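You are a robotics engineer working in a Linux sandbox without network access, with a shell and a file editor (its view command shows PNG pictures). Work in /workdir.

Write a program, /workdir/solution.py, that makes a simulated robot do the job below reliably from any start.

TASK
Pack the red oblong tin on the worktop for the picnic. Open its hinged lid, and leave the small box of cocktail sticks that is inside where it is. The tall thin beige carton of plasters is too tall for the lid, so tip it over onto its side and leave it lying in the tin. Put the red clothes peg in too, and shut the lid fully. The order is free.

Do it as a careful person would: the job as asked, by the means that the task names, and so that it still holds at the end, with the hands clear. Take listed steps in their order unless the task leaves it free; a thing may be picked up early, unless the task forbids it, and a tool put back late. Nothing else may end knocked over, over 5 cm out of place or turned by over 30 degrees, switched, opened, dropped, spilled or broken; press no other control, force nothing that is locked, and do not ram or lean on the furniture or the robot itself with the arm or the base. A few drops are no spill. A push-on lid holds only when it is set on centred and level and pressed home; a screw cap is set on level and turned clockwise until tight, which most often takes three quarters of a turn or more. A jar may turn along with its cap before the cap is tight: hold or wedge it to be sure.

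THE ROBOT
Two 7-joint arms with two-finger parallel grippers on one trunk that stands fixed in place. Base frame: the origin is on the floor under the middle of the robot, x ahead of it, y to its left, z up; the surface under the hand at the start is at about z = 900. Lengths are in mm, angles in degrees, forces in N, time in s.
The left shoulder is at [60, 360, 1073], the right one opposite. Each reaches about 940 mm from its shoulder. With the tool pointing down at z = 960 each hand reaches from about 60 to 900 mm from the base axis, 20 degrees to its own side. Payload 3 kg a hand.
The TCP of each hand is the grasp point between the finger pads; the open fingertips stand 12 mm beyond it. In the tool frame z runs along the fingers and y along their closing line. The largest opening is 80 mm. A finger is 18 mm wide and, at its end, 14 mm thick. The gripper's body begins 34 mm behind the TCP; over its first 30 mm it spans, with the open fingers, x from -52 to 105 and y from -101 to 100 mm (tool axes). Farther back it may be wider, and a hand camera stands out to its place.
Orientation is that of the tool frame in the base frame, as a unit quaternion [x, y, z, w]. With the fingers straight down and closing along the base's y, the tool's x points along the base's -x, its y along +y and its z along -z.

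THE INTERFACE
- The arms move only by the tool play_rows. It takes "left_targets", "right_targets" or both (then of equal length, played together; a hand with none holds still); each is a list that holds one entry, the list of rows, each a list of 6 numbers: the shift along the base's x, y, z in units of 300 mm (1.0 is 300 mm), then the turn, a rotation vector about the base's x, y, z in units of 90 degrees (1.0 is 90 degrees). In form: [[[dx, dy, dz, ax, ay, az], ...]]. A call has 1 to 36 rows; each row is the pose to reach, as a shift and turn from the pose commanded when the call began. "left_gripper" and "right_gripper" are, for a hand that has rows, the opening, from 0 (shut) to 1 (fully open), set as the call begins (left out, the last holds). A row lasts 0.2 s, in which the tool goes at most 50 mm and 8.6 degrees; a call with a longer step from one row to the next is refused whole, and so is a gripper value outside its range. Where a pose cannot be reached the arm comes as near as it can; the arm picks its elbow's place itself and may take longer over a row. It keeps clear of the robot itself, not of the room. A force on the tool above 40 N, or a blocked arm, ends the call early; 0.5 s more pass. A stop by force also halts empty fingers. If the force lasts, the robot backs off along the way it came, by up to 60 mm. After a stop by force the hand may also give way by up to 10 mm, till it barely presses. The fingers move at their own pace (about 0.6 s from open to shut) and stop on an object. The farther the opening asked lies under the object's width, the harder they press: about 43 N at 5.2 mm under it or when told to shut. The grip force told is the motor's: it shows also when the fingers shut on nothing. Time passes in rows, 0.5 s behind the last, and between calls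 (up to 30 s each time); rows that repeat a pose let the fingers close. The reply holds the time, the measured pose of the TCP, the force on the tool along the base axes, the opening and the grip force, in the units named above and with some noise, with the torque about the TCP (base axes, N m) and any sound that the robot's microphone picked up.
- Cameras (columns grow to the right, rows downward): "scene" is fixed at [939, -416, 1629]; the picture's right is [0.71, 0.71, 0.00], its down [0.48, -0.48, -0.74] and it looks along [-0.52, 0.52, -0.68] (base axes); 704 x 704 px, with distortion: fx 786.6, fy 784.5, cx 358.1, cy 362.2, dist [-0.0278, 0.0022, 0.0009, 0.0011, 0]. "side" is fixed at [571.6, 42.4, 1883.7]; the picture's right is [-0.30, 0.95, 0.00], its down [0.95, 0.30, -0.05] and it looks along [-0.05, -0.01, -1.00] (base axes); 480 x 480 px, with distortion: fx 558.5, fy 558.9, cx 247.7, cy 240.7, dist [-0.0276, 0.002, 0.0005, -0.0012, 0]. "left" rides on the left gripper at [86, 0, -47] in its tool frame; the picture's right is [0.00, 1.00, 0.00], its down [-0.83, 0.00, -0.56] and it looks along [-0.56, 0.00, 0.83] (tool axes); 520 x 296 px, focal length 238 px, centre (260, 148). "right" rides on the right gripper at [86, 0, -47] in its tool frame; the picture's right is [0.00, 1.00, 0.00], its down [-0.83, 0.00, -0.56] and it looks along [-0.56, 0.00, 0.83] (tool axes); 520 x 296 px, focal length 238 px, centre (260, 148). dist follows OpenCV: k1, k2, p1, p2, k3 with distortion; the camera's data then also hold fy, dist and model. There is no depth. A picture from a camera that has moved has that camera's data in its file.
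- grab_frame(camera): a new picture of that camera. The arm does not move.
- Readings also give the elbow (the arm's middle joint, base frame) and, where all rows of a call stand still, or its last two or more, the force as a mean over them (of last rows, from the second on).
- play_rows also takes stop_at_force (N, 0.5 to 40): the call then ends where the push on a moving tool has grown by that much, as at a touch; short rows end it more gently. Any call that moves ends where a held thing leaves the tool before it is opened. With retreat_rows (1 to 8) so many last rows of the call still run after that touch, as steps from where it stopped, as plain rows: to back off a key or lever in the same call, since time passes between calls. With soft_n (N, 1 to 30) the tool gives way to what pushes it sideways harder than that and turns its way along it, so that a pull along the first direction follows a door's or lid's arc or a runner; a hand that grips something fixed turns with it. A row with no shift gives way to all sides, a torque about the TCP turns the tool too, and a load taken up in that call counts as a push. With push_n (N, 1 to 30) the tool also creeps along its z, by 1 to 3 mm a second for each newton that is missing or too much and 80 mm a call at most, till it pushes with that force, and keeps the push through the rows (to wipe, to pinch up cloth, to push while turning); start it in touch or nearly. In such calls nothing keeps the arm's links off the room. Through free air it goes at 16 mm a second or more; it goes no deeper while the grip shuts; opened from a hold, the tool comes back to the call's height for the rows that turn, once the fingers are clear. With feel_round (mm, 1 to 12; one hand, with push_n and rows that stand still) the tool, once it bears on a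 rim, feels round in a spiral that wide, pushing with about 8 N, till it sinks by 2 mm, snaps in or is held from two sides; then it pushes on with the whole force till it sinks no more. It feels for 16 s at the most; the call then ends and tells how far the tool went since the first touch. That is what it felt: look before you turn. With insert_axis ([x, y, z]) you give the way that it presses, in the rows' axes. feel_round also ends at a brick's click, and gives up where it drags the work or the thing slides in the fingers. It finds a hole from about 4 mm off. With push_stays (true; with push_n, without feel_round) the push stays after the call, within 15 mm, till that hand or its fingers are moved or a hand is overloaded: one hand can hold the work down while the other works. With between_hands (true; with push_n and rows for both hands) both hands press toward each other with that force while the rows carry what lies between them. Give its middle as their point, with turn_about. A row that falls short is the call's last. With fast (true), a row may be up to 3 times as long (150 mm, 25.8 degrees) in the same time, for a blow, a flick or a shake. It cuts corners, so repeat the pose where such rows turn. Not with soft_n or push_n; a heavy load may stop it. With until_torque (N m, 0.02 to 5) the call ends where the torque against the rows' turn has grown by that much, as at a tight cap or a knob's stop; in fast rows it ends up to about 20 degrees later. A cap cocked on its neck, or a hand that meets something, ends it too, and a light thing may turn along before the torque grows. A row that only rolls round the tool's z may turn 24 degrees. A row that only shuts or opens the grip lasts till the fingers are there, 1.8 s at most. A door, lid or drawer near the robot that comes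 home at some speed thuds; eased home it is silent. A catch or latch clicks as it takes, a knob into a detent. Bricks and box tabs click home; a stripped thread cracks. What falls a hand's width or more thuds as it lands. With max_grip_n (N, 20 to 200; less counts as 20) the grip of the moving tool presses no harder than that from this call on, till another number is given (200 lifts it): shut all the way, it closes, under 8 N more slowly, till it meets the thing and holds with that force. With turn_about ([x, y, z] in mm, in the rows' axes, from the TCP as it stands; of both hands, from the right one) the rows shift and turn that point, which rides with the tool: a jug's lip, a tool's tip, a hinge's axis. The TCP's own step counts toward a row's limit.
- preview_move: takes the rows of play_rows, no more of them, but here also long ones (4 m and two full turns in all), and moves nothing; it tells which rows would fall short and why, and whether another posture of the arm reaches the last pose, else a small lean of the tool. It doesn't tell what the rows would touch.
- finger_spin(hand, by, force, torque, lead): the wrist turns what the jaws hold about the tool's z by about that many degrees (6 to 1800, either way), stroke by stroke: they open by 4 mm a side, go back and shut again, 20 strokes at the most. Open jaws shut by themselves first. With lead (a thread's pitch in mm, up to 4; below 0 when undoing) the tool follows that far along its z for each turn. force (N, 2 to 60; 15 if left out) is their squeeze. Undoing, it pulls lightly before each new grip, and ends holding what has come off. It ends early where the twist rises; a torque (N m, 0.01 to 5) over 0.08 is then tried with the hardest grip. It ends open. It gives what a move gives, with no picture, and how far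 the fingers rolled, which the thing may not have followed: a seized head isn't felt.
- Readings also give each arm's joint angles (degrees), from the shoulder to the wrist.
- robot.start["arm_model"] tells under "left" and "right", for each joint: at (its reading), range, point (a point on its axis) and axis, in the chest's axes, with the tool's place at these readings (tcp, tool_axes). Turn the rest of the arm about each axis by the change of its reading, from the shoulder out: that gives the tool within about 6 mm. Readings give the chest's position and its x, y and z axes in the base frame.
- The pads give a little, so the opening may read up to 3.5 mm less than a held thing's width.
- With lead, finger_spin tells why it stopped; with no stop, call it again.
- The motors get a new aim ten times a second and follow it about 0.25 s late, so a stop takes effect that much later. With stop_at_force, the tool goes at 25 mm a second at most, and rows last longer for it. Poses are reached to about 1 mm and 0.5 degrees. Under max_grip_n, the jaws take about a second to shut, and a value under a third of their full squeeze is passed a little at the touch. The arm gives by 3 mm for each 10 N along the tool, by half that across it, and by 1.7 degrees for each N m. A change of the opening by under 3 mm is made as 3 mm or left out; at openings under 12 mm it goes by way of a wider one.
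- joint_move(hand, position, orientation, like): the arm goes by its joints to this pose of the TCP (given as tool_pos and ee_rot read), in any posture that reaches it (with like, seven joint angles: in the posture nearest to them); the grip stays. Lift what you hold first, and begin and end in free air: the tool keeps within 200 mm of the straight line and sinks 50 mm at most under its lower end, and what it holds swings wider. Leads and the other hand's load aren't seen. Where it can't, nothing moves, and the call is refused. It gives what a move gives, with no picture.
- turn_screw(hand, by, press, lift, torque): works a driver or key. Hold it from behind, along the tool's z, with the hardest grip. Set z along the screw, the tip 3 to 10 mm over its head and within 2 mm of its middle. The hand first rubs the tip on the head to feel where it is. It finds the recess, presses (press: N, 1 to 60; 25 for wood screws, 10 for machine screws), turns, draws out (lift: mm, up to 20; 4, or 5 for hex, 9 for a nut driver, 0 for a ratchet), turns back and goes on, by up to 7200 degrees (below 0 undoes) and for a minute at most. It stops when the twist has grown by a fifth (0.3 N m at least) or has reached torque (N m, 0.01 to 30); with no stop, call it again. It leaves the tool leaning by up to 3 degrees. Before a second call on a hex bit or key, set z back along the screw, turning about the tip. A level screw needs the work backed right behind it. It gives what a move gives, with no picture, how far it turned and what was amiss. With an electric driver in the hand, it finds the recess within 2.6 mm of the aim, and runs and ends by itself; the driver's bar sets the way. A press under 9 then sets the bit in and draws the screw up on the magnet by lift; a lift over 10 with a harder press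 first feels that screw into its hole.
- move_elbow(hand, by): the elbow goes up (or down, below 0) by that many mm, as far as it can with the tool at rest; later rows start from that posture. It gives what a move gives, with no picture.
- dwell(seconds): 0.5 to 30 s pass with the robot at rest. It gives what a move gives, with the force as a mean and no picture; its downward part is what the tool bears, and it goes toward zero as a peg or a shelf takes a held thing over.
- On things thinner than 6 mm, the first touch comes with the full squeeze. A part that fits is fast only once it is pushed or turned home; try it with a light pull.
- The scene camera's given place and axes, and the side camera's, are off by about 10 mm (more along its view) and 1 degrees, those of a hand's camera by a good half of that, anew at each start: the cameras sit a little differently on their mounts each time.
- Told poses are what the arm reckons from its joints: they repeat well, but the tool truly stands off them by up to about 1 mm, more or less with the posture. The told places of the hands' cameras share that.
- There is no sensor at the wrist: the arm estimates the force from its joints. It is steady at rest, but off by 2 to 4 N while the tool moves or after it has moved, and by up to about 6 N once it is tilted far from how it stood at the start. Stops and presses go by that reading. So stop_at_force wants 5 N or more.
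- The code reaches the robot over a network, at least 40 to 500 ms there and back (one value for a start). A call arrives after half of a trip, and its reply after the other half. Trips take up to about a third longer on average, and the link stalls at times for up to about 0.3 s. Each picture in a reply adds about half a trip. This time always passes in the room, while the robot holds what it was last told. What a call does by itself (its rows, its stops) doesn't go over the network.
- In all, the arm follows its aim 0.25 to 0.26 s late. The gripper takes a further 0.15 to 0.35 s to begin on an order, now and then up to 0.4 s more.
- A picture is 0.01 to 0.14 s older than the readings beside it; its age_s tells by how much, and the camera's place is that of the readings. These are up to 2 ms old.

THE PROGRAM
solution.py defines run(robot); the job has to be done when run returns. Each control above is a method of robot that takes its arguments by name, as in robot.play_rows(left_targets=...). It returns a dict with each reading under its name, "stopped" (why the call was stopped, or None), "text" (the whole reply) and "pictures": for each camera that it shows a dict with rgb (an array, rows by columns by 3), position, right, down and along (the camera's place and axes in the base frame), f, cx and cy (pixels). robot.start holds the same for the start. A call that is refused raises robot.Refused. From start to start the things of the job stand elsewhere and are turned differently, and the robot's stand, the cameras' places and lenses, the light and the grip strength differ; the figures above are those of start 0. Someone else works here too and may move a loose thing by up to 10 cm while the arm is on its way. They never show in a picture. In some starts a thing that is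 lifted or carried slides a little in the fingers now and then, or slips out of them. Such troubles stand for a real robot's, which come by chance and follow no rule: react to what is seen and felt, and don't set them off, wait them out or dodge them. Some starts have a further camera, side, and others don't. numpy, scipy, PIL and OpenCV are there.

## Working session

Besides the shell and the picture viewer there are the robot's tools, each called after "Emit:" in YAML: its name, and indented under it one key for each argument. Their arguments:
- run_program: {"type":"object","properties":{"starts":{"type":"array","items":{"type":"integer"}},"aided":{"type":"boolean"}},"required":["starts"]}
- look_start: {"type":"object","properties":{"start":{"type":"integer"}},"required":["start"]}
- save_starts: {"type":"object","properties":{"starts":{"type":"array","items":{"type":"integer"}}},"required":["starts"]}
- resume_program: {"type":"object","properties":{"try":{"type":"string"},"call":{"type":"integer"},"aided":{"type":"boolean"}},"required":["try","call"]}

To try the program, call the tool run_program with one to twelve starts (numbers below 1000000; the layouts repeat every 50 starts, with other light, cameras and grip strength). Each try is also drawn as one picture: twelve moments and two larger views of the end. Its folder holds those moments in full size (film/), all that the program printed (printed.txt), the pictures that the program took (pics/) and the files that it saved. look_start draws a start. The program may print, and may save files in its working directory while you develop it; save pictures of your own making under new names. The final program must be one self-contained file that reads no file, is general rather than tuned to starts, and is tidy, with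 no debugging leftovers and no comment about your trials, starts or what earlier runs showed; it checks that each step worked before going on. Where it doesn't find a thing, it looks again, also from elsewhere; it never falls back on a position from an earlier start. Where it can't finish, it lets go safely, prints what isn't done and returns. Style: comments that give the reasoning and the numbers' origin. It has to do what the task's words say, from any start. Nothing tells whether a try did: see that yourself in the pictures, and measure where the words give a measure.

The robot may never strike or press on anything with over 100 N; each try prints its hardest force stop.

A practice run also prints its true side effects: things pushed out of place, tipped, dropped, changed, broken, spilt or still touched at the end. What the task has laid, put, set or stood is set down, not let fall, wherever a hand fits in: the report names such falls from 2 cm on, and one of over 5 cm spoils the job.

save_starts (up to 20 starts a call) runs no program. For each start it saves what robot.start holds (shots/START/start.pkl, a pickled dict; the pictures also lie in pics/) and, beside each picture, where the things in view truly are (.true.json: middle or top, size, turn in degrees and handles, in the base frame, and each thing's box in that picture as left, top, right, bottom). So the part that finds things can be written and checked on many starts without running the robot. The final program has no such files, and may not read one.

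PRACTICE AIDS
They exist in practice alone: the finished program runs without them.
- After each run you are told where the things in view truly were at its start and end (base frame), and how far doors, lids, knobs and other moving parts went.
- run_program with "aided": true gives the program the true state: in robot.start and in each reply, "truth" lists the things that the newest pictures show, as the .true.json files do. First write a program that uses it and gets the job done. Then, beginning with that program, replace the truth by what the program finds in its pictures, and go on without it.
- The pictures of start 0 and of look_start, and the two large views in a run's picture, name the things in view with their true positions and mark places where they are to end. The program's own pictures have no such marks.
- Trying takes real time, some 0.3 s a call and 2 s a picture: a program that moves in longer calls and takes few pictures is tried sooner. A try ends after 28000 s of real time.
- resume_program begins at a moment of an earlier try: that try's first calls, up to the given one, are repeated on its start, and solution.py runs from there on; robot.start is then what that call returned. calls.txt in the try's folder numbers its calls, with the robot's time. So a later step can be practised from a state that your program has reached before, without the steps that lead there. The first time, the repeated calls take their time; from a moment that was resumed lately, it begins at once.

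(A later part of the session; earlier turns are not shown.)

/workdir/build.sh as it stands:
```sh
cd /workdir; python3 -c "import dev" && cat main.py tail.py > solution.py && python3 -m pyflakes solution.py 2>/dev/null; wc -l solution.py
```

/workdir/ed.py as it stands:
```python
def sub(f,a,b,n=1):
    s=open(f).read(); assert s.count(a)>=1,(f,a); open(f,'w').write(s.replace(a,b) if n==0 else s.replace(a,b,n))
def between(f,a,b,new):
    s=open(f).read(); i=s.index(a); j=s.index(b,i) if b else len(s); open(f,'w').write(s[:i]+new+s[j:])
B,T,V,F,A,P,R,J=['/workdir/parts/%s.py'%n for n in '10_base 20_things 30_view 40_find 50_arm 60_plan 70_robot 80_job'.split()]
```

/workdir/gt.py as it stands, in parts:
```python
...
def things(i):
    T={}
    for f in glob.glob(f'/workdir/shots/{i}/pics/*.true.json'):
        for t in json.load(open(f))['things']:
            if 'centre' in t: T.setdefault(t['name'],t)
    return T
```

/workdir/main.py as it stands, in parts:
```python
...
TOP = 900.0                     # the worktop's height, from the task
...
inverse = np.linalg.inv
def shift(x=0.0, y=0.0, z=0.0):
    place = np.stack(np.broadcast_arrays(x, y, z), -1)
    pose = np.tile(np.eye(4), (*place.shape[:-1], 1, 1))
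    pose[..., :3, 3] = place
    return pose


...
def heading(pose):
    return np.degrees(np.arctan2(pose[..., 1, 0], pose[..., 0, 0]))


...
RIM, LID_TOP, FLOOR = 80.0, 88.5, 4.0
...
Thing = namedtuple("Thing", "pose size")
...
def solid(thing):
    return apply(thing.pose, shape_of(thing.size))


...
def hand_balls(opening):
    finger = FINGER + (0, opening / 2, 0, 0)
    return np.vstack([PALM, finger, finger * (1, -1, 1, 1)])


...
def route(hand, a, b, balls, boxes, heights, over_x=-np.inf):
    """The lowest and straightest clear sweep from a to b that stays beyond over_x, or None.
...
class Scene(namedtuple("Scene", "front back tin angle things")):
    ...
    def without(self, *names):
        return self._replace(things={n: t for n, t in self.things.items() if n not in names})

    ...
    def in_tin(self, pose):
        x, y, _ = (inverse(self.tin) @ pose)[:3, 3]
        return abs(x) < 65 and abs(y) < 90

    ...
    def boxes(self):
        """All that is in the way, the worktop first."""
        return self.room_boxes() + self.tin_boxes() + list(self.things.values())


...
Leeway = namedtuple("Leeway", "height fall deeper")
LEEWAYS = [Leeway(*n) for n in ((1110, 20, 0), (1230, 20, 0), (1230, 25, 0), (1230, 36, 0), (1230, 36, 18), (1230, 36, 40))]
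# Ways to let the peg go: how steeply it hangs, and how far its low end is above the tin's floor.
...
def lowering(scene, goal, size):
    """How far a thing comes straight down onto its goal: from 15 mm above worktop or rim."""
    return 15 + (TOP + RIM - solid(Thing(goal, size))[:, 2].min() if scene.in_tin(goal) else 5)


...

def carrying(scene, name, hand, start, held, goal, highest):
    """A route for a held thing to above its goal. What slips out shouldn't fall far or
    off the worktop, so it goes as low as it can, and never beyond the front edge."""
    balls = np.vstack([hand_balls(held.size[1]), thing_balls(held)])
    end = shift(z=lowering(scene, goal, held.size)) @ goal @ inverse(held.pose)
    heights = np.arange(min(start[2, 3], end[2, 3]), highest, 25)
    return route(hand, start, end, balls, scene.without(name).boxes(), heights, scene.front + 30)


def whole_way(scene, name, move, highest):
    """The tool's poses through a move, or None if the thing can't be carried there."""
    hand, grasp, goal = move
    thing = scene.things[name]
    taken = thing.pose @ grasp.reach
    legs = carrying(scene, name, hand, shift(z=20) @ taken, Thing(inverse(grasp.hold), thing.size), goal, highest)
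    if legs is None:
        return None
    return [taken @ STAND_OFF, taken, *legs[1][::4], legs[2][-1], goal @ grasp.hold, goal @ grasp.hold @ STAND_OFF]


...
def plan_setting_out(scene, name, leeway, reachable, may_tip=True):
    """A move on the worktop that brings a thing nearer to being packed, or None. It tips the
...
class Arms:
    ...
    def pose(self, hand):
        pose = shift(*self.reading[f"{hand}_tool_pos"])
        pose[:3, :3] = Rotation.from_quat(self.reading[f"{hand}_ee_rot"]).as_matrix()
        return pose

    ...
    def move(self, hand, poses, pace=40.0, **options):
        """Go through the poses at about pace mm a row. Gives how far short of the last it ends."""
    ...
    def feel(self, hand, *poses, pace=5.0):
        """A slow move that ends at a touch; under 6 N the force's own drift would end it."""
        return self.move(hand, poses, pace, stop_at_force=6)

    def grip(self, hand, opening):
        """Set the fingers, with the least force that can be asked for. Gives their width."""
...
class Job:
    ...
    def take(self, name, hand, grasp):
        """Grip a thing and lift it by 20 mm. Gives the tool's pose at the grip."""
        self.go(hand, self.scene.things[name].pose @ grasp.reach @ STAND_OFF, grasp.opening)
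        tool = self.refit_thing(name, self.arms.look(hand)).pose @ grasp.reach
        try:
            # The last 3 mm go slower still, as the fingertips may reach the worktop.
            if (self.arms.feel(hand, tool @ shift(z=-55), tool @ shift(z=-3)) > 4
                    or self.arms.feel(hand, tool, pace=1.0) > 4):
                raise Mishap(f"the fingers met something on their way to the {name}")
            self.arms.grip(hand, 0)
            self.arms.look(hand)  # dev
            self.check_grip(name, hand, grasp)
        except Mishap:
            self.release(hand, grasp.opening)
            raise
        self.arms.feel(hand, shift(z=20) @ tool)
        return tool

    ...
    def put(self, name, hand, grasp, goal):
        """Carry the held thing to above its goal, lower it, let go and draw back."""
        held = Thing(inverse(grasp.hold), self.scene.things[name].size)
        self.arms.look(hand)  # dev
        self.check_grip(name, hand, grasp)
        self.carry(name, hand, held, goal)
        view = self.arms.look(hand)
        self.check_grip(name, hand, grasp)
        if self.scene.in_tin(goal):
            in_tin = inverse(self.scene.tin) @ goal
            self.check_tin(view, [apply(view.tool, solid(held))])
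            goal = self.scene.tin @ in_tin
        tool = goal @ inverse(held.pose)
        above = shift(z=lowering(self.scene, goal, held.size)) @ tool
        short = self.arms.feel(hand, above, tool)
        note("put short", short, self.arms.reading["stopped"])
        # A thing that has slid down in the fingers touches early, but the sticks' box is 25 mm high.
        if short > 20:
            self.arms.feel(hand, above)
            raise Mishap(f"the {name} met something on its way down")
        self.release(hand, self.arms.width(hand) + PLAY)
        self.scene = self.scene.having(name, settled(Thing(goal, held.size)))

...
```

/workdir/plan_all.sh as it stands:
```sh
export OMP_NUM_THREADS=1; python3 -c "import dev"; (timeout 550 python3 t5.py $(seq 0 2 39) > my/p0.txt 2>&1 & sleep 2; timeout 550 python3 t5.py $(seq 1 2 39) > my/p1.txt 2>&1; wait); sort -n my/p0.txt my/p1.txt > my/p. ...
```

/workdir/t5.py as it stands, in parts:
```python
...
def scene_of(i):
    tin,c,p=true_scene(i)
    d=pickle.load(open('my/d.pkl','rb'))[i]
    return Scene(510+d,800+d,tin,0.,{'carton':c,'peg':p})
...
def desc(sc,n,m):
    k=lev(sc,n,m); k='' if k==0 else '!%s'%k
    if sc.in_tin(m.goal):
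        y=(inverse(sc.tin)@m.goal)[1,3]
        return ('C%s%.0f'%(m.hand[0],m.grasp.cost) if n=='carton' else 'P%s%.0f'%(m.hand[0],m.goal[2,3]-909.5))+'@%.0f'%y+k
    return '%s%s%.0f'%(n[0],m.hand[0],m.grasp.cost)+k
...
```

View /workdir/my/a.png

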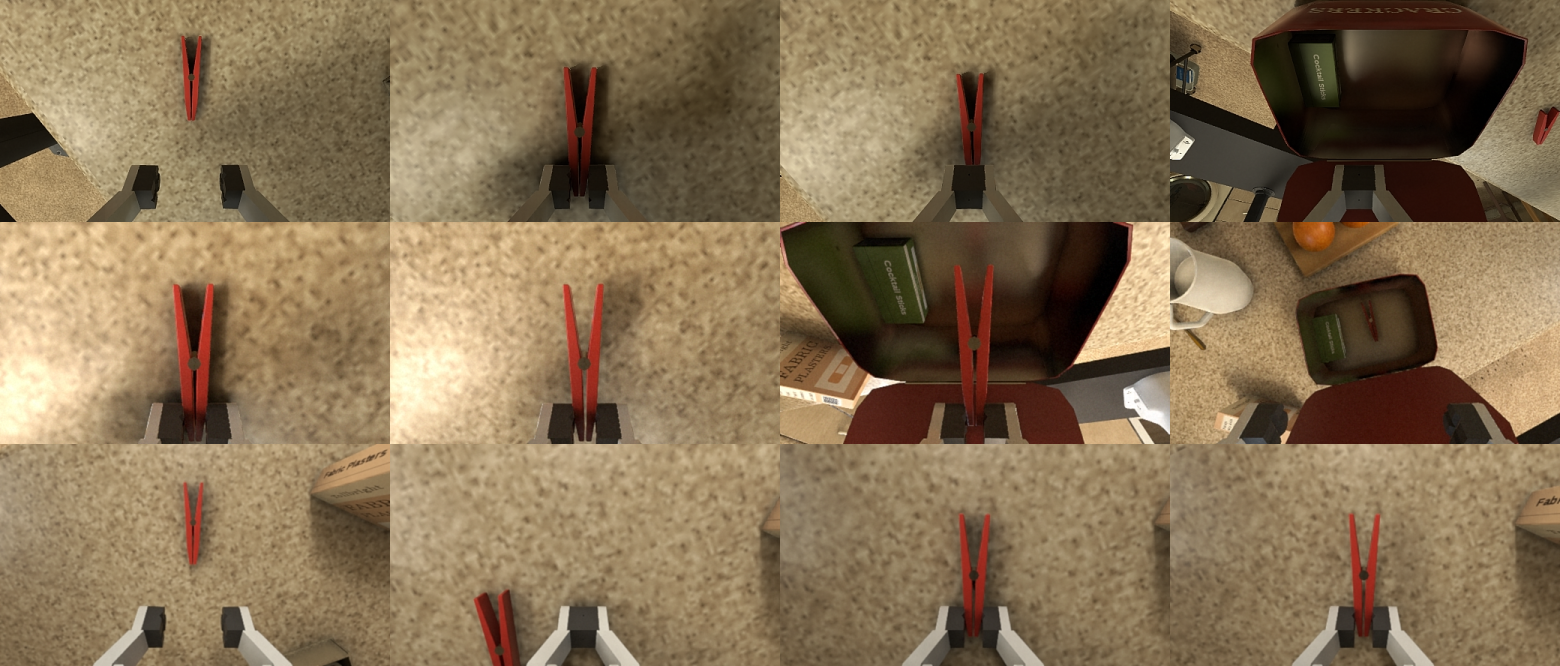

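```bash
cd /workdir; python3 - <<'E'
from ed import *
between(P,'def carrying(','def whole_way','''def carrying(scene, name, hand, start, held, goal, highest):
    """A route for a held thing to above its goal. What slips out shouldn't fall far or
    off the worktop, so it goes as low as it can, and never beyond the front edge.

    The carton can slide down by 27 mm before it leaves the fingertips, and would then drag
    the tin along by its rim. So the thing also counts 18 mm lower; the route adds 12 mm."""
    end = shift(z=lowering(scene, goal, held.size)) @ goal @ inverse(held.pose)
    slid = [Thing(shift(*-18 * tool[2, :3]) @ held.pose, held.size) for tool in (start, end)]
    balls = np.vstack([hand_balls(held.size[1]), *map(thing_balls, [held, *slid])])
    heights = np.arange(min(start[2, 3], end[2, 3]), highest, 15)
    return route(hand, start, end, balls, scene.without(name).boxes(), heights, scene.front + 30)


''')
sub(P,'''from 15 mm above worktop or rim."""
    return 15 + (TOP + RIM - solid(Thing(goal, size))[:, 2].min() if scene.in_tin(goal) else 5)''','''from 25 mm above worktop or rim."""
    return 25 + (TOP + RIM - solid(Thing(goal, size))[:, 2].min() if scene.in_tin(goal) else 0)''')
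sub(J,'''        self.arms.feel(hand, shift(z=20) @ tool)
        return tool''','''        if self.arms.feel(hand, shift(z=20) @ tool) > 4 or self.arms.reading["stopped"]:
            self.arms.grip(hand, 0)         # if the thing has stayed behind, the fingers are still closing
        return tool''')
sub(J,'''        # A thing that has slid down in the fingers touches early, but the sticks' box is 25 mm high.
        if short > 20:''','''        # A thing that has slid down in the fingers touches up to 27 mm early, but the sticks' box is 25 mm high.
        if short > (20 if self.scene.in_tin(goal) else 28):''')
E
cat t5.py; time sh plan_all.sh; cut -c1-200 my/p.txt
```

```text
from dev import *
def scene_of(i):
    tin,c,p=true_scene(i)
    d=pickle.load(open('my/d.pkl','rb'))[i]
    return Scene(510+d,800+d,tin,0.,{'carton':c,'peg':p})
ok=lambda h,w:True
def lev(sc,n,m):
    for k,(hi,_,dp) in [(0,LEEWAYS[0]),(1,LEEWAYS[1]),(2,LEEWAYS[-2]),(3,LEEWAYS[-1])]:
        s2=sc._replace(back=sc.back+dp)
        if sc.in_tin(m.goal): s2=when_packing(s2,n)
        if end_costs(s2,n,m.hand,m.grasp,m.goal[None],False)[0]<np.inf and end_costs(s2,n,m.hand,m.grasp,sc.things[n].pose[None],True)[0]<np.inf and whole_way(s2,n,m,hi): return k
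def desc(sc,n,m):
    k=lev(sc,n,m); k='' if k==0 else '!%s'%k
    if sc.in_tin(m.goal):
        y=(inverse(sc.tin)@m.goal)[1,3]
        return ('C%s%.0f'%(m.hand[0],m.grasp.cost) if n=='carton' else 'P%s%.0f'%(m.hand[0],m.goal[2,3]-909.5))+'@%.0f'%y+k
    return '%s%s%.0f'%(n[0],m.hand[0],m.grasp.cost)+k
def after(sc,n,m):
    t=settled(Thing(m.goal,sc.things[n].size))
    if sc.in_tin(t.pose): t.pose[2,3]=TOP+FLOOR+t.size[2]/2
    return sc.having(n,t)
def stage(sc):
    out=''
    for _ in range(5):
        for n in('carton','peg'):
            m=plan_move(sc,n,ok)
            if m is None: out+=' %s-none'%n
            elif not sc.in_tin(m.goal):
                out+=' '+desc(sc,n,m); sc=after(sc,n,m); break
        else: break
    return sc,out
def pack(s2):
    out=''
    for _ in range(7):
        W=[n for n in ('peg','carton') if n not in s2.inside()]
        if not W: return out
        if len(W)==2 and carton_first(s2): W=W[::-1]
        for n in W:
            m=plan_move(s2,n,ok)
            if m: out+=' '+desc(s2,n,m); s2=after(s2,n,m); break
        else: break
    return out+' FAILS'
def opened(sc,sd=1): return sc._replace(angle=OPEN).having('sticks',Thing(sc.tin@shift(0,63*sd,16.5),STICKS))
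if __name__=='__main__':
  for i in map(int,sys.argv[1:]):
    sc=scene_of(i); t0=time.time(); out='%d (%.0f %.0f %.0f)'%(i,*sc.tin[:2,3],heading(sc.tin))
    sc,o=stage(sc); out+=o
    for mn,a,e in ((leading,0,68),(pushing,68,104),(shutting,105,0)):
        try: out+=' %.1s%d/%d'%plan_lid(sc._replace(angle=a),mn,e,ok)
        except GiveUp: out+=' LIDFAILS'
    for sd in (1,-1)[:1+(i%4==2)]: out+=' |'+pack(opened(sc,sd))
    print(out,'%.0fs'%(time.time()-t0),flush=True)
0 (595 -84 52) cl0 pl26 l-10/180 r0/0 r0/0 | Pl19@18 Cl0@-36 14s
1 (703 23 -175) cl0 pr11 l10/0 l20/0 l30/180 | Pl19@18 Cl0@-36 7s
2 (626 -14 -96) cl0 cr9 pl65 l-10/0 l-10/0 l-10/0 | Pr19@18 Cr0@-36 | Pr19@-18 Cr0@36 66s
3 (698 -178 67) cl10 pr60!2 r0/0 r-10/0 r0/0 | Pr34@27!1 Cr23@-12 25s
4 (566 -116 -164) cl0 l0/0 r-10/180 r0/0 | Pr19@18 Cl0@-36 15s
5 (590 23 -171) cl10 l-10/0 l0/0 l10/0 | Pr19@18 Cl0@-36 7s
6 (707 175 -84) cl5 cl0 pr11 l-10/0 l-10/0 l-10/0 | Pl19@18 Cl23@-36 | Pl19@-18 Cl23@12 40s
7 (656 -20 77) cr0 pr30 pl26 r-10/0 r-10/0 r-10/0 | Pl19@18 Cl0@-36 19s
8 (628 70 -146) cl0 pr60!2 l-10/0 l0/0 l10/0 | Pr19@18 Cl0@-36 9s
9 (562 -197 -6) cl10 r0/0 r0/0 l-10/0 | Pr19@18 Cr5@-36 11s
10 (682 -53 15) cr10 pl12 r-10/0 r-10/0 l-10/0 | Cl0@24 Pr34@-27 | Cl0@36 Pr34@-27 53s
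11 (597 67 7) cl10 pr21 l0/0 l-10/0 l0/0 | Pr19@18 Cl5@-36 7s
12 (576 58 -176) cl0 l-10/0 l0/0 l0/0 | Pr19@18 Cl0@-36 7s
13 (593 -261 172) cl5 pr17 r-10/0 r-10/0 r0/0 | Pr19@18 Cr0@-36 13s
14 (627 34 36) cl0 l0/0 l-10/0 l-10/180 | Pr19@18 Cl0@-12 | Pr19@-18 Cl0@36 10s
15 (614 -118 -85) cr5 pr26 r-10/180 r-10/180 l-10/0 | Pr19@18 Cr0@-36 22s
16 (682 -39 -122) cl5 cr10 pr26 r0/180 r20/180 r20/180 | Pr19@18 Cr0@-36 74s
17 (660 -53 -86) cr0 pr3 r-10/180 l-20/0 l-10/0 | Pr19@18 Cr0@-36 18s
18 (659 58 172) cl10 pl3 l0/0 l10/0 l20/0 | Pl19@18 Cl0@-36 | Pl19@-18 Cl0@36 9s
19 (670 -54 -101) cl10 cr9 r0/180 r10/180 l-10/0 | Pr19@18 Cr0@-36 45s
20 (663 69 -18) cl5 l-10/0 l0/0 l0/0 | Pr19@0 cl5 Cl5@-36 8s
21 (577 46 -173) cl5 l-10/0 l0/0 l0/0 | Pr19@18 Cl0@-36 12s
22 (653 -20 -122) cr10 pr30!3 pr3 l-10/0 l-10/0 l10/0 | Pr19@18 Cl0@-36!1 | Pr19@-18 Cl0@36 57s
23 (673 104 -55) cr5 pr21 l-10/0 l-10/0 l0/0 | Pr19@-9 Cr0@-36 18s
24 (703 33 22) cl5 l-10/0 l-10/0 l-10/0 | pr3 Pl19@27 Cl5@0 12s
25 (651 38 127) cl10 l0/180 l10/180 r30/0 | Pr19@18 Cl0@-36 8s
26 (566 9 -180) cl10 pr8 l-10/0 l0/0 r10/0 | Pr19@18 Cl0@-36 | Pr19@-18 Cl0@36 9s
27 (639 128 -88) cl5 cl0 pr3 l0/0 l-10/0 l0/0 | Pr19@9 Cr0@-36 47s
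28 (605 62 145) cl5 pr8 l-10/180 l0/180 r20/0 | Pr19@18 Cl0@-36 8s
29 (621 44 -131) cl0 cl10 pl12 l-10/0 l-10/0 l0/0 | Pl19@18 Cr0@-36 70s
30 (668 -67 -11) cl5 pl65 r-10/0 r-10/0 l-10/0 | Pr20@-9 Cr23@-36 | Pr20@-18 Cr23@24 13s
31 (565 -141 -91) cl10 pr3 l-10/0 l-10/0 l-10/0 | Pr19@18 Cr0@-24 8s
32 (629 -94 -161) cr5 pr11 r-10/180 r10/180 r10/0 | Pr19@18 Cl0@-36 10s
33 (603 -65 47) cl10 l-10/180 l-10/180 l0/180 | Pr19@18 Cl0@-36 7s
34 (676 -96 -125) cl5 r0/180 r10/180 r20/180 | Pr19@18 Cr0@-36 | Pr19@-18 Cr9@12 12s
35 (620 -89 -122) cl0 cr0 r-10/180 r0/180 r10/180 | Pr19@18 Cr0@-36 62s
36 (661 74 -2) cl0 pr3 l0/0 l-10/0 l0/0 | Pl20@18 Cl14@-36 7s
37 (594 -114 132) cr10 pr60 r-10/0 r-10/0 r-10/0 | Pl19@18 Cl0@-36 17s
38 (689 12 19) cl0 pr21 l-10/0 l-10/0 l-10/0 | Pr19@27 Cl5@0 | Pr19@-9 Cl0@36 13s
39 (637 -119 82) cl5 pr26!3 pr21 r0/0 r-10/0 r0/0 | Pl19@18 Cl10@-36 10s
real	7m27.701s
user	14m24.273s
sys	0m8.999s
```

```bash
cd /workdir; cat > x5.py <<'E'
from t5 import *
import collections
for i in map(int,sys.argv[1:]):
    sc=scene_of(i); print(i,sc.things['carton'].pose[:2,3],heading(sc.things['carton'].pose))
    ww=M.whole_way; log=[]
    def spy(scene,name,move,h):
        r=ww(scene,name,move,h); log.append((move.hand,scene.in_tin(move.goal),r is not None,move.goal[:2,3].round(),round(move.grasp.cost))); return r
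    M.whole_way=spy
    for k in (0,1):
        log.clear(); m=plan_setting_out(sc,'carton',LEEWAYS[k],ok)
        print(k,m and desc(sc,'carton',m),collections.Counter(l[:3] for l in log),log[:3])
    M.whole_way=ww
E
python3 x5.py 6 27 29 19 35 2 16
```

```text
6 [670. 381.] 43.99999999999999
0 None Counter({('left', np.False_, True): 12, ('left', np.True_, False): 12, ('left', np.False_, False): 7}) [('left', np.False_, True, array([680., 360.]), 5), ('left', np.True_, False, array([707., 175.]), 23), ('left', np.False_, True, array([725., 360.]), 5)]
1 cl5 Counter({('left', np.False_, True): 1, ('left', np.True_, True): 1}) [('left', np.False_, True, array([680., 360.]), 5), ('left', np.True_, True, array([707., 175.]), 23)]
27 [575. 425.] 59.00000000000001
0 None Counter({('left', np.False_, True): 17, ('left', np.True_, False): 17, ('left', np.False_, False): 14}) [('left', np.False_, True, array([630., 280.]), 5), ('left', np.True_, False, array([639., 128.]), 28), ('left', np.False_, True, array([630., 320.]), 5)]
1 cl5 Counter({('left', np.False_, True): 2, ('left', np.True_, False): 1, ('left', np.True_, True): 1}) [('left', np.False_, True, array([630., 280.]), 5), ('left', np.True_, False, array([639., 128.]), 28), ('left', np.False_, True, array([630., 320.]), 5)]
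29 [527. 229.] -102.0
0 None Counter({('left', np.True_, False): 31, ('left', np.False_, True): 21, ('right', np.False_, True): 10, ('right', np.False_, False): 6, ('left', np.False_, False): 5}) [('left', np.False_, True, array([630., 240.]), 0), ('left', np.True_, False, array([621.,  44.]), 5), ('left', np.False_, True, array([585., 240.]), 0)]
1 cl0 Counter({('left', np.False_, True): 1, ('left', np.True_, True): 1}) [('left', np.False_, True, array([630., 240.]), 0), ('left', np.True_, True, array([621.,  44.]), 5)]
19 [711. 216.] 134.0
0 None Counter({('left', np.False_, True): 29, ('left', np.True_, False): 27, ('right', np.True_, False): 2, ('left', np.False_, False): 1}) [('left', np.False_, True, array([680., 120.]), 10), ('left', np.True_, False, array([670., -54.]), 23), ('left', np.False_, True, array([680., 160.]), 5)]
1 cl10 Counter({('left', np.False_, True): 1, ('left', np.True_, True): 1}) [('left', np.False_, True, array([680., 120.]), 10), ('left', np.True_, True, array([670., -54.]), 23)]
35 [526. 268.] -171.0
0 None Counter({('left', np.True_, False): 28, ('right', np.False_, True): 21, ('left', np.False_, True): 17, ('right', np.True_, False): 10, ('left', np.False_, False): 4}) [('left', np.False_, True, array([630., 120.]), 0), ('left', np.True_, False, array([620., -89.]), 0), ('right', np.False_, True, array([630., 120.]), 0)]
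1 cl0 Counter({('left', np.False_, True): 1, ('left', np.True_, True): 1}) [('left', np.False_, True, array([630., 120.]), 0), ('left', np.True_, True, array([620., -89.]), 0)]
2 [649. 372.] -113.0
0 None Counter({('left', np.False_, True): 27, ('left', np.True_, False): 25, ('left', np.False_, False): 7, ('right', np.True_, False): 2}) [('left', np.False_, True, array([630., 160.]), 0), ('left', np.True_, False, array([626., -14.]), 23), ('left', np.False_, True, array([675., 160.]), 0)]
1 cl0 Counter({('left', np.False_, True): 1, ('left', np.True_, True): 1}) [('left', np.False_, True, array([630., 160.]), 0), ('left', np.True_, True, array([626., -14.]), 23)]
16 [704. 130.] 96.00000000000001
0 None Counter({('left', np.True_, False): 36, ('left', np.False_, True): 24, ('right', np.False_, True): 13, ('right', np.False_, False): 3, ('right', np.True_, False): 1, ('left', np.False_, False): 1}) [('left', np.False_, True, array([680., 160.]), 5), ('left', np.True_, False, array([682., -39.]), 0), ('left', np.False_, True, array([725., 160.]), 5)]
1 cl5 Counter({('left', np.False_, True): 1, ('left', np.True_, True): 1}) [('left', np.False_, True, array([680., 160.]), 5), ('left', np.True_, True, array([682., -39.]), 0)]
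```

```bash
cd /workdir; python3 - <<'E'
from ed import *
sub(P,'((1110, 20, 0)','((1130, 20, 0)')
E
export OMP_NUM_THREADS=1; python3 -c "import dev"; (python3 t5.py 2 6 16 19 20 > my/p0.txt & python3 t5.py 22 27 29 35 > my/p1.txt; wait); cat my/p0.txt my/p1.txt; sh build.sh
```

```text
2 (626 -14 -96) cl5 pl65 l-10/0 l-10/0 l-10/0 | Pr19@18 Cr0@-36 | Pr19@-18 Cr0@36 32s
6 (707 175 -84) cl5 pr11 l-10/0 l-10/0 l-10/0 | Pl19@18 Cr10@-36 | Pl19@-18 Cl28@12 20s
16 (682 -39 -122) cr10 pr26 r0/180 r20/180 r20/180 | Pr19@18 Cr0@-36 34s
19 (670 -54 -101) cl10 cr9 r0/180 r10/180 l-10/0 | Pr19@18 Cr0@-36 47s
20 (663 69 -18) cl5 l-10/0 l0/0 l0/0 | Pr19@0 Cl5@-36 5s
22 (653 -20 -122) cl5 pr30!3 pr3 l-10/0 l-10/0 l10/0 | Pr19@18 cl19 Cr0@-36 | Pr19@-18 Cr0@36 54s
27 (639 128 -88) cl5 cl0 pr3 l0/0 l-10/0 l0/0 | Pr19@9 Cr0@-36 43s
29 (621 44 -131) cr10 pl12 l-10/0 l-10/0 l0/0 | Pl19@18 Cr0@-36 32s
35 (620 -89 -122) cl0 cr0 r-10/180 r0/180 r10/180 | Pr19@18 Cr0@-36 65s
1434 solution.py
```

Emit:
run_program:
  starts: [79,81,82,83,84,86,67,127,85,69,52,56]
  aided: true

```text
start 79: the program ran to its end; ended at 910 s after 334 calls; force stops 0; side effects: none; picture: runs/019_start79/film.png
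truly, at the start (base frame, mm): crackers tin lid middle [621.0, 44.0, 985.0], turned to -0.0 degrees (shut 0.0, open 105.0); fabric plasters box middle [527.0, 229.0, 955.0], turned -102.0 degrees; clothes peg middle [576.0, -118.0, 905.0], turned -162.0 degrees; crackers tin middle [621.0, 44.0, 940.0], turned -41.0 degrees; clothes peg jaw middle [575.0, -110.0, 905.0], turned to -0.0 degrees (shut 0.0, open 17.0)
truly, at the end (base frame, mm): crackers tin lid middle [619.0, 44.0, 985.0], turned to -0.0 degrees (shut 0.0, open 105.0); fabric plasters box middle [591.0, 65.0, 939.0], turned -97.0 degrees; clothes peg middle [631.0, 27.0, 909.0], turned -128.0 degrees; crackers tin middle [619.0, 44.0, 940.0], turned -41.0 degrees
truly, parts that move: crackers tin lid turns from 0 (shut) to 105 (open) degrees: -0 at the start, -0 to 104.5 on the way, -0 at the end; clothes peg jaw turns from 0 (shut) to 17 (open) degrees: -0 at the start, -0 to -0 on the way, -0 at the end; coffee mill drawer slides from 0 (shut) to 75 (open) mm: -0 at the start, -0 to -0 on the way, -0 at the end; egg boiler switch turns from 0 (shut) to 30 (open) degrees: -0 at the start, -0 to -0 on the way, -0 at the end; linen top drawer slides from 0 (shut) to 380 (open) mm: 0 at the start, 0 to 0 on the way, 0 at the end; baking drawer slides from 0 (shut) to 380 (open) mm: 0 at the start, 0 to 0 on the way, 0 at the end; milk frother button slides from 0 (shut) to 3 (open) mm: -0 at the start, -0 to -0 on the way, -0 at the end; linen second drawer slides from 0 (shut) to 380 (open) mm: 0 at the start, 0 to 0 on the way, 0 at the end
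Looking again: the robot refused (row 1 steps farther than a row can; nothing moved).
Looking again: the robot refused (row 1 steps farther than a row can; nothing moved).
Looking again: the right hand met something or lost what it held.
Looking again: the left hand met something or lost what it held.

start 81: the program ran to its end; ended at 476 s after 197 calls; force stops 0; side effects: none; picture: runs/019_start81/film.png
truly, at the start (base frame, mm): crackers tin lid middle [565.0, -142.0, 985.0], turned to -0.0 degrees (shut 0.0, open 105.0); fabric plasters box middle [649.0, 349.0, 955.0], turned -27.0 degrees; clothes peg middle [603.0, -441.0, 905.0], turned -17.0 degrees; crackers tin middle [565.0, -141.0, 940.0], turned -1.0 degrees; clothes peg jaw middle [600.0, -449.0, 905.0], turned to -0.0 degrees (shut 0.0, open 17.0)
truly, at the end (base frame, mm): crackers tin lid middle [565.0, -144.0, 985.0], turned to -0.0 degrees (shut 0.0, open 105.0); fabric plasters box middle [529.0, -144.0, 939.0], turned 97.0 degrees; clothes peg middle [586.0, -151.0, 909.0], turned -91.0 degrees; crackers tin middle [565.0, -144.0, 940.0], turned -2.0 degrees
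truly, parts that move: crackers tin lid turns from 0 (shut) to 105 (open) degrees: -0 at the start, -0 to 103 on the way, -0 at the end; clothes peg jaw turns from 0 (shut) to 17 (open) degrees: -0 at the start, -0 to -0 on the way, -0 at the end; coffee mill crank turns from 0 (shut) to 360 (open) degrees: 0 at the start, 0 to 0 on the way, 0 at the end; citrus press lever turns from -75 (shut) to 0 (open) degrees: -75 at the start, -75 to -75 on the way, -75 at the end; milk frother button slides from 0 (shut) to 3 (open) mm: -0 at the start, -0 to -0 on the way, -0 at the end; coffee mill drawer slides from 0 (shut) to 75 (open) mm: -0 at the start, -0 to -0 on the way, -0 at the end; tub drawer slides from 0 (shut) to 380 (open) mm: 0 at the start, 0 to 0 on the way, 0 at the end
Looking again: the fingers met something on their way to the peg.

start 82: the program ran to its end; ended at 415 s after 176 calls; force stops 0; side effects: none; picture: runs/019_start82/film.png
truly, at the start (base frame, mm): crackers tin lid middle [628.0, -94.0, 985.0], turned to -0.0 degrees (shut 0.0, open 105.0); fabric plasters box middle [695.0, 168.0, 955.0], turned 87.0 degrees; clothes peg middle [736.0, -298.0, 905.0], turned -17.0 degrees; crackers tin middle [629.0, -94.0, 940.0], turned -71.0 degrees
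truly, at the end (base frame, mm): crackers tin lid middle [624.0, -96.0, 985.0], turned to -0.0 degrees (shut 0.0, open 105.0); fabric plasters box middle [614.0, -61.0, 939.0], turned 49.0 degrees; crackers tin top [625.0, -95.0, 904.0], turned -72.0 degrees; clothes peg middle [616.0, -114.0, 909.0], turned 18.0 degrees; crackers tin middle [625.0, -95.0, 940.0], turned -72.0 degrees
truly, parts that move: crackers tin lid turns from 0 (shut) to 105 (open) degrees: -0 at the start, -0 to 105 on the way, -0 at the end; coffee mill drawer slides from 0 (shut) to 75 (open) mm: -0 at the start, -0 to -0 on the way, -0 at the end; clothes peg jaw turns from 0 (shut) to 17 (open) degrees: -0 at the start, -0 to -0 on the way, -0 at the end; egg boiler switch turns from 0 (shut) to 30 (open) degrees: -0 at the start, -0 to -0 on the way, -0 at the end; linen top drawer slides from 0 (shut) to 380 (open) mm: 0 at the start, 0 to 0 on the way, 0 at the end; tub drawer slides from 0 (shut) to 380 (open) mm: 0 at the start, 0 to 0 on the way, 0 at the end
Looking again: the peg isn't in the fingers as it should be.

start 83: the program ran to its end; ended at 302 s after 125 calls; force stops 0; side effects: none; picture: runs/019_start83/film.png
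truly, at the start (base frame, mm): crackers tin lid middle [603.0, -65.0, 985.0], turned to -0.0 degrees (shut 0.0, open 105.0); fabric plasters box middle [719.0, 383.0, 955.0], turned -100.0 degrees; clothes peg middle [601.0, -264.0, 905.0], turned 113.0 degrees; crackers tin middle [603.0, -65.0, 940.0], turned 137.0 degrees; clothes peg jaw middle [609.0, -261.0, 905.0], turned to -0.0 degrees (shut 0.0, open 17.0)
truly, at the end (base frame, mm): crackers tin lid middle [606.0, -62.0, 985.0], turned to -0.0 degrees (shut 0.0, open 105.0); fabric plasters box middle [631.0, -86.0, 939.0], turned 95.0 degrees; clothes peg middle [602.0, -36.0, 909.0], turned 53.0 degrees; crackers tin middle [605.0, -62.0, 940.0], turned 137.0 degrees
truly, parts that move: crackers tin lid turns from 0 (shut) to 105 (open) degrees: -0 at the start, -0 to 105 on the way, -0 at the end; clothes peg jaw turns from 0 (shut) to 17 (open) degrees: -0 at the start, -0 to -0 on the way, -0 at the end; linen top drawer slides from 0 (shut) to 380 (open) mm: 0 at the start, 0 to 0 on the way, 0 at the end; baking drawer slides from 0 (shut) to 380 (open) mm: 0 at the start, 0 to 0 on the way, 0 at the end; milk frother button slides from 0 (shut) to 3 (open) mm: -0 at the start, -0 to -0 on the way, -0 at the end; coffee mill drawer slides from 0 (shut) to 75 (open) mm: -0 at the start, -0 to -0 on the way, -0 at the end; tub drawer slides from 0 (shut) to 380 (open) mm: 0 at the start, 0 to 0 on the way, 0 at the end

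start 84: the program ran to its end; ended at 262 s after 116 calls; force stops 0; side effects: none; picture: runs/019_start84/film.png
truly, at the start (base frame, mm): crackers tin lid middle [676.0, -97.0, 985.0], turned to -0.0 degrees (shut 0.0, open 105.0); fabric plasters box middle [545.0, 326.0, 955.0], turned 44.0 degrees; clothes peg middle [635.0, -472.0, 905.0], turned 99.0 degrees; crackers tin middle [676.0, -96.0, 940.0], turned -35.0 degrees; clothes peg jaw middle [643.0, -471.0, 905.0], turned to -0.0 degrees (shut 0.0, open 17.0)
truly, at the end (base frame, mm): crackers tin lid middle [673.0, -102.0, 985.0], turned to -0.0 degrees (shut 0.0, open 105.0); fabric plasters box middle [644.0, -81.0, 939.0], turned 68.0 degrees; clothes peg middle [682.0, -123.0, 909.0], turned 61.0 degrees; crackers tin middle [673.0, -101.0, 940.0], turned -35.0 degrees
truly, parts that move: crackers tin lid turns from 0 (shut) to 105 (open) degrees: -0 at the start, -0 to 104.1 on the way, -0 at the end; clothes peg jaw turns from 0 (shut) to 17 (open) degrees: -0 at the start, -0 to -0 on the way, -0 at the end; coffee mill crank turns from 0 (shut) to 360 (open) degrees: 0 at the start, 0 to 0 on the way, 0 at the end; citrus press lever turns from -75 (shut) to 0 (open) degrees: -75 at the start, -75 to -75 on the way, -75 at the end; egg boiler switch turns from 0 (shut) to 30 (open) degrees: -0 at the start, -0 to -0 on the way, -0 at the end; baking drawer slides from 0 (shut) to 380 (open) mm: 0 at the start, 0 to 0 on the way, 0 at the end; linen top drawer slides from 0 (shut) to 380 (open) mm: 0 at the start, 0 to 0 on the way, 0 at the end; coffee mill drawer slides from 0 (shut) to 75 (open) mm: -0 at the start, -0 to -0 on the way, -0 at the end

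start 86: the program ran to its end; ended at 371 s after 165 calls; force stops 0; side effects: none; picture: runs/019_start86/film.png
truly, at the start (base frame, mm): crackers tin lid middle [662.0, 74.0, 985.0], turned to -0.0 degrees (shut 0.0, open 105.0); fabric plasters box middle [566.0, 222.0, 955.0], turned 62.0 degrees; clothes peg middle [688.0, -457.0, 905.0], turned -4.0 degrees; crackers tin middle [661.0, 74.0, 940.0], turned 88.0 degrees
truly, at the end (base frame, mm): crackers tin lid middle [666.0, 74.0, 985.0], turned to -0.0 degrees (shut 0.0, open 105.0); fabric plasters box middle [664.0, 39.0, 939.0], turned -145.0 degrees; crackers tin top [665.0, 74.0, 904.0], turned 88.0 degrees; clothes peg middle [671.0, 76.0, 909.0], turned 3.0 degrees; crackers tin middle [665.0, 74.0, 940.0], turned 88.0 degrees
truly, parts that move: crackers tin lid turns from 0 (shut) to 105 (open) degrees: -0 at the start, -0 to 105 on the way, -0 at the end; clothes peg jaw turns from 0 (shut) to 17 (open) degrees: -0 at the start, -0 to -0 on the way, -0 at the end; coffee mill crank turns from 0 (shut) to 360 (open) degrees: 0 at the start, 0 to 0 on the way, 0 at the end; citrus press lever turns from -75 (shut) to 0 (open) degrees: -75 at the start, -75 to -75 on the way, -75 at the end; egg boiler switch turns from 0 (shut) to 30 (open) degrees: -0 at the start, -0 to -0 on the way, -0 at the end; linen top drawer slides from 0 (shut) to 380 (open) mm: 0 at the start, 0 to 0 on the way, 0 at the end; baking drawer slides from 0 (shut) to 380 (open) mm: 0 at the start, 0 to 0 on the way, 0 at the end; coffee mill drawer slides from 0 (shut) to 75 (open) mm: -0 at the start, -0 to -0 on the way, -0 at the end
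Looking again: the carton isn't where it was.

start 67: the program ran to its end; ended at 955 s after 369 calls; force stops 0; side effects: none; picture: runs/019_start67/film.png
truly, at the start (base frame, mm): crackers tin lid middle [660.0, -54.0, 985.0], turned to -0.0 degrees (shut 0.0, open 105.0); fabric plasters box middle [639.0, 269.0, 955.0], turned 179.0 degrees; clothes peg middle [584.0, -196.0, 905.0], turned -99.0 degrees; crackers tin middle [660.0, -53.0, 940.0], turned 4.0 degrees; clothes peg jaw middle [576.0, -193.0, 905.0], turned to -0.0 degrees (shut 0.0, open 17.0)
truly, at the end (base frame, mm): crackers tin lid middle [660.0, -57.0, 985.0], turned to -0.0 degrees (shut 0.0, open 105.0); fabric plasters box middle [624.0, -59.0, 939.0], turned -56.0 degrees; clothes peg middle [679.0, -65.0, 915.0], turned 93.0 degrees; crackers tin middle [659.0, -57.0, 940.0], turned 3.0 degrees
truly, parts that move: crackers tin lid turns from 0 (shut) to 105 (open) degrees: -0 at the start, -0 to 105 on the way, -0 at the end; clothes peg jaw turns from 0 (shut) to 17 (open) degrees: -0 at the start, -0 to -0 on the way, -0 at the end; egg boiler switch turns from 0 (shut) to 30 (open) degrees: -0 at the start, -0 to -0 on the way, -0 at the end; baking drawer slides from 0 (shut) to 380 (open) mm: 0 at the start, 0 to 0 on the way, 0 at the end; linen top drawer slides from 0 (shut) to 380 (open) mm: 0 at the start, 0 to 0 on the way, 0 at the end; coffee mill drawer slides from 0 (shut) to 75 (open) mm: -0 at the start, -0 to -0 on the way, -0 at the end; coffee mill crank turns from 0 (shut) to 360 (open) degrees: 0 at the start, 0 to 0 on the way, 0 at the end; linen second drawer slides from 0 (shut) to 380 (open) mm: 0 at the start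, 0 to 0 on the way, 0 at the end
Looking again: the right hand met something or lost what it held.
Looking again: the carton isn't where it was.
Looking again: the peg isn't in the fingers as it should be.
Looking again: the right hand met something or lost what it held.
Looking again: the right hand met something or lost what it held.
Looking again: the right hand met something or lost what it held.

start 127: the program ran to its end; ended at 310 s after 139 calls; force stops 0; side effects: none; picture: runs/019_start127/film.png
truly, at the start (base frame, mm): crackers tin lid middle [639.0, 127.0, 985.0], turned to -0.0 degrees (shut 0.0, open 105.0); fabric plasters box middle [575.0, 425.0, 955.0], turned 59.0 degrees; clothes peg middle [647.0, -321.0, 905.0], turned 32.0 degrees; crackers tin middle [639.0, 128.0, 940.0], turned 2.0 degrees
truly, at the end (base frame, mm): crackers tin lid middle [639.0, 122.0, 985.0], turned to -0.0 degrees (shut 0.0, open 105.0); fabric plasters box middle [603.0, 121.0, 939.0], turned -76.0 degrees; clothes peg middle [651.0, 103.0, 909.0], turned -85.0 degrees; crackers tin middle [639.0, 123.0, 940.0], turned 2.0 degrees
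truly, parts that move: crackers tin lid turns from 0 (shut) to 105 (open) degrees: -0 at the start, -0 to 104.3 on the way, -0 at the end; clothes peg jaw turns from 0 (shut) to 17 (open) degrees: -0 at the start, -0 to -0 on the way, -0 at the end; baking drawer slides from 0 (shut) to 380 (open) mm: 0 at the start, 0 to 0 on the way, 0 at the end; milk frother button slides from 0 (shut) to 3 (open) mm: -0 at the start, -0 to -0 on the way, -0 at the end; coffee mill drawer slides from 0 (shut) to 75 (open) mm: -0 at the start, -0 to -0 on the way, -0 at the end; tub drawer slides from 0 (shut) to 380 (open) mm: 0 at the start, 0 to 0 on the way, 0 at the end; linen second drawer slides from 0 (shut) to 380 (open) mm: 0 at the start, 0 to 0 on the way, 0 at the end

start 85: the program ran to its end; ended at 357 s after 122 calls; force stops 0; side effects: none; picture: runs/019_start85/film.png
truly, at the start (base frame, mm): crackers tin lid middle [620.0, -90.0, 985.0], turned to -0.0 degrees (shut 0.0, open 105.0); fabric plasters box middle [526.0, 268.0, 955.0], turned -171.0 degrees; clothes peg middle [658.0, -248.0, 905.0], turned 97.0 degrees; crackers tin middle [620.0, -89.0, 940.0], turned -32.0 degrees; milk jug middle [840.0, 202.0, 955.0], turned 130.0 degrees
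truly, at the end (base frame, mm): crackers tin lid middle [619.0, -91.0, 985.0], turned to -0.0 degrees (shut 0.0, open 105.0); fabric plasters box middle [589.0, -71.0, 939.0], turned 88.0 degrees; clothes peg middle [626.0, -114.0, 909.0], turned 61.0 degrees; crackers tin middle [619.0, -90.0, 940.0], turned -33.0 degrees
truly, parts that move: crackers tin lid turns from 0 (shut) to 105 (open) degrees: -0 at the start, -0 to 104.2 on the way, -0 at the end; clothes peg jaw turns from 0 (shut) to 17 (open) degrees: -0 at the start, -0 to -0 on the way, -0 at the end; linen top drawer slides from 0 (shut) to 380 (open) mm: 0 at the start, 0 to 0 on the way, 0 at the end; baking drawer slides from 0 (shut) to 380 (open) mm: 0 at the start, 0 to 0 on the way, 0 at the end; coffee mill drawer slides from 0 (shut) to 75 (open) mm: -0 at the start, -0 to -0 on the way, -0 at the end; linen second drawer slides from 0 (shut) to 380 (open) mm: 0 at the start, 0 to 0 on the way, 0 at the end; milk frother button slides from 0 (shut) to 3 (open) mm: -0 at the start, -0 to -0 on the way, -0 at the end; tub drawer slides from 0 (shut) to 380 (open) mm: 0 at the start, 0 to 0 on the way, 0 at the end

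start 69: the program ran to its end; ended at 321 s after 141 calls; force stops 0; side effects: none; picture: runs/019_start69/film.png
truly, at the start (base frame, mm): crackers tin lid middle [670.0, -55.0, 985.0], turned to -0.0 degrees (shut 0.0, open 105.0); fabric plasters box middle [711.0, 216.0, 955.0], turned 134.0 degrees; clothes peg middle [673.0, -339.0, 905.0], turned 50.0 degrees; crackers tin middle [670.0, -54.0, 940.0], turned -11.0 degrees; clothes peg jaw middle [679.0, -345.0, 905.0], turned to -0.0 degrees (shut 0.0, open 17.0)
truly, at the end (base frame, mm): crackers tin lid middle [669.0, -57.0, 985.0], turned to -0.0 degrees (shut 0.0, open 105.0); fabric plasters box middle [634.0, -51.0, 939.0], turned -70.0 degrees; clothes peg middle [699.0, -76.0, 915.0], turned 75.0 degrees; crackers tin middle [669.0, -57.0, 940.0], turned -11.0 degrees
truly, parts that move: crackers tin lid turns from 0 (shut) to 105 (open) degrees: -0 at the start, -0 to 104.8 on the way, -0 at the end; clothes peg jaw turns from 0 (shut) to 17 (open) degrees: -0 at the start, -0 to -0 on the way, -0 at the end; baking drawer slides from 0 (shut) to 380 (open) mm: 0 at the start, 0 to 0 on the way, 0 at the end; coffee mill drawer slides from 0 (shut) to 75 (open) mm: -0 at the start, -0 to -0 on the way, -0 at the end; coffee mill crank turns from 0 (shut) to 360 (open) degrees: 0 at the start, 0 to 0 on the way, 0 at the end; linen second drawer slides from 0 (shut) to 380 (open) mm: 0 at the start, 0 to 0 on the way, 0 at the end; tub drawer slides from 0 (shut) to 380 (open) mm: 0 at the start, 0 to 0 on the way, 0 at the end

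start 52: the program ran to its end; ended at 834 s after 296 calls; force stops 0; side effects: none; picture: runs/019_start52/film.png
truly, at the start (base frame, mm): crackers tin lid middle [626.0, -15.0, 985.0], turned to -0.0 degrees (shut 0.0, open 105.0); fabric plasters box middle [649.0, 372.0, 955.0], turned -113.0 degrees; clothes peg middle [618.0, -165.0, 905.0], turned -28.0 degrees; crackers tin middle [626.0, -14.0, 940.0], turned -6.0 degrees
truly, at the end (base frame, mm): crackers tin lid middle [625.0, -18.0, 985.0], turned to -0.0 degrees (shut 0.0, open 105.0); fabric plasters box middle [590.0, -14.0, 939.0], turned 96.0 degrees; clothes peg middle [642.0, -30.0, 909.0], turned 90.0 degrees; crackers tin middle [625.0, -17.0, 940.0], turned -5.0 degrees
truly, parts that move: crackers tin lid turns from 0 (shut) to 105 (open) degrees: -0 at the start, -0 to 103.7 on the way, -0 at the end; clothes peg jaw turns from 0 (shut) to 17 (open) degrees: -0 at the start, -0 to -0 on the way, -0 at the end; coffee mill drawer slides from 0 (shut) to 75 (open) mm: -0 at the start, -0 to -0 on the way, -0 at the end; egg boiler switch turns from 0 (shut) to 30 (open) degrees: -0 at the start, -0 to -0 on the way, -0 at the end; milk frother button slides from 0 (shut) to 3 (open) mm: -0 at the start, -0 to -0 on the way, -0 at the end; egg boiler lid turns from 0 (shut) to 92 (open) degrees: -0 at the start, -0 to -0 on the way, -0 at the end; soda maker sealing collar slides from 0 (shut) to 75 (open) mm: 0 at the start, 0 to 0 on the way, 0 at the end
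Looking again: the left hand met something or lost what it held.
Looking again: the right hand met something or lost what it held.
Looking again: the carton isn't where it was.

start 56: the program ran to its end; ended at 1204 s after 365 calls; force stops 0; side effects: fabric plasters box on the floor; picture: runs/019_start56/film.png
truly, at the start (base frame, mm): crackers tin lid middle [707.0, 174.0, 985.0], turned to -0.0 degrees (shut 0.0, open 105.0); fabric plasters box middle [670.0, 381.0, 955.0], turned 44.0 degrees; clothes peg middle [710.0, -153.0, 905.0], turned -157.0 degrees; crackers tin middle [707.0, 175.0, 940.0], turned 6.0 degrees
truly, at the end (base frame, mm): crackers tin lid middle [707.0, 174.0, 985.0], turned to -0.0 degrees (shut 0.0, open 105.0); fabric plasters box middle [46.0, -375.0, 35.0], turned -91.0 degrees; clothes peg middle [710.0, -153.0, 905.0], turned -157.0 degrees; crackers tin middle [707.0, 175.0, 940.0], turned 6.0 degrees
truly, parts that move: crackers tin lid turns from 0 (shut) to 105 (open) degrees: -0 at the start, -0 to -0 on the way, -0 at the end; clothes peg jaw turns from 0 (shut) to 17 (open) degrees: -0 at the start, -0 to -0 on the way, -0 at the end; linen top drawer slides from 0 (shut) to 380 (open) mm: 0 at the start, 0 to 0 on the way, 0 at the end; baking drawer slides from 0 (shut) to 380 (open) mm: 0 at the start, 0 to 0 on the way, 0 at the end; milk frother button slides from 0 (shut) to 3 (open) mm: -0 at the start, -0 to -0 on the way, -0 at the end; coffee mill drawer slides from 0 (shut) to 75 (open) mm: -0 at the start, -0 to -0 on the way, -0 at the end; coffee mill crank turns from 0 (shut) to 360 (open) degrees: 0 at the start, 0 to 0 on the way, 0 at the end
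Looking again: the left hand met something or lost what it held.
Looking again: the carton isn't to be seen.
Looking again: the carton isn't to be seen.
Looking again: the carton isn't to be seen.
Looking again: the carton isn't to be seen.
Looking again: the carton isn't to be seen.
Looking again: the carton isn't to be seen.
Looking again: the carton isn't to be seen.
Looking again: the carton isn't to be seen.
Looking again: the carton isn't to be seen.
Looking again: the carton isn't to be seen.
Looking again: the carton isn't to be seen.
Not done: packing the carton, packing the peg, shutting the lid on them; too much went wrong.
```

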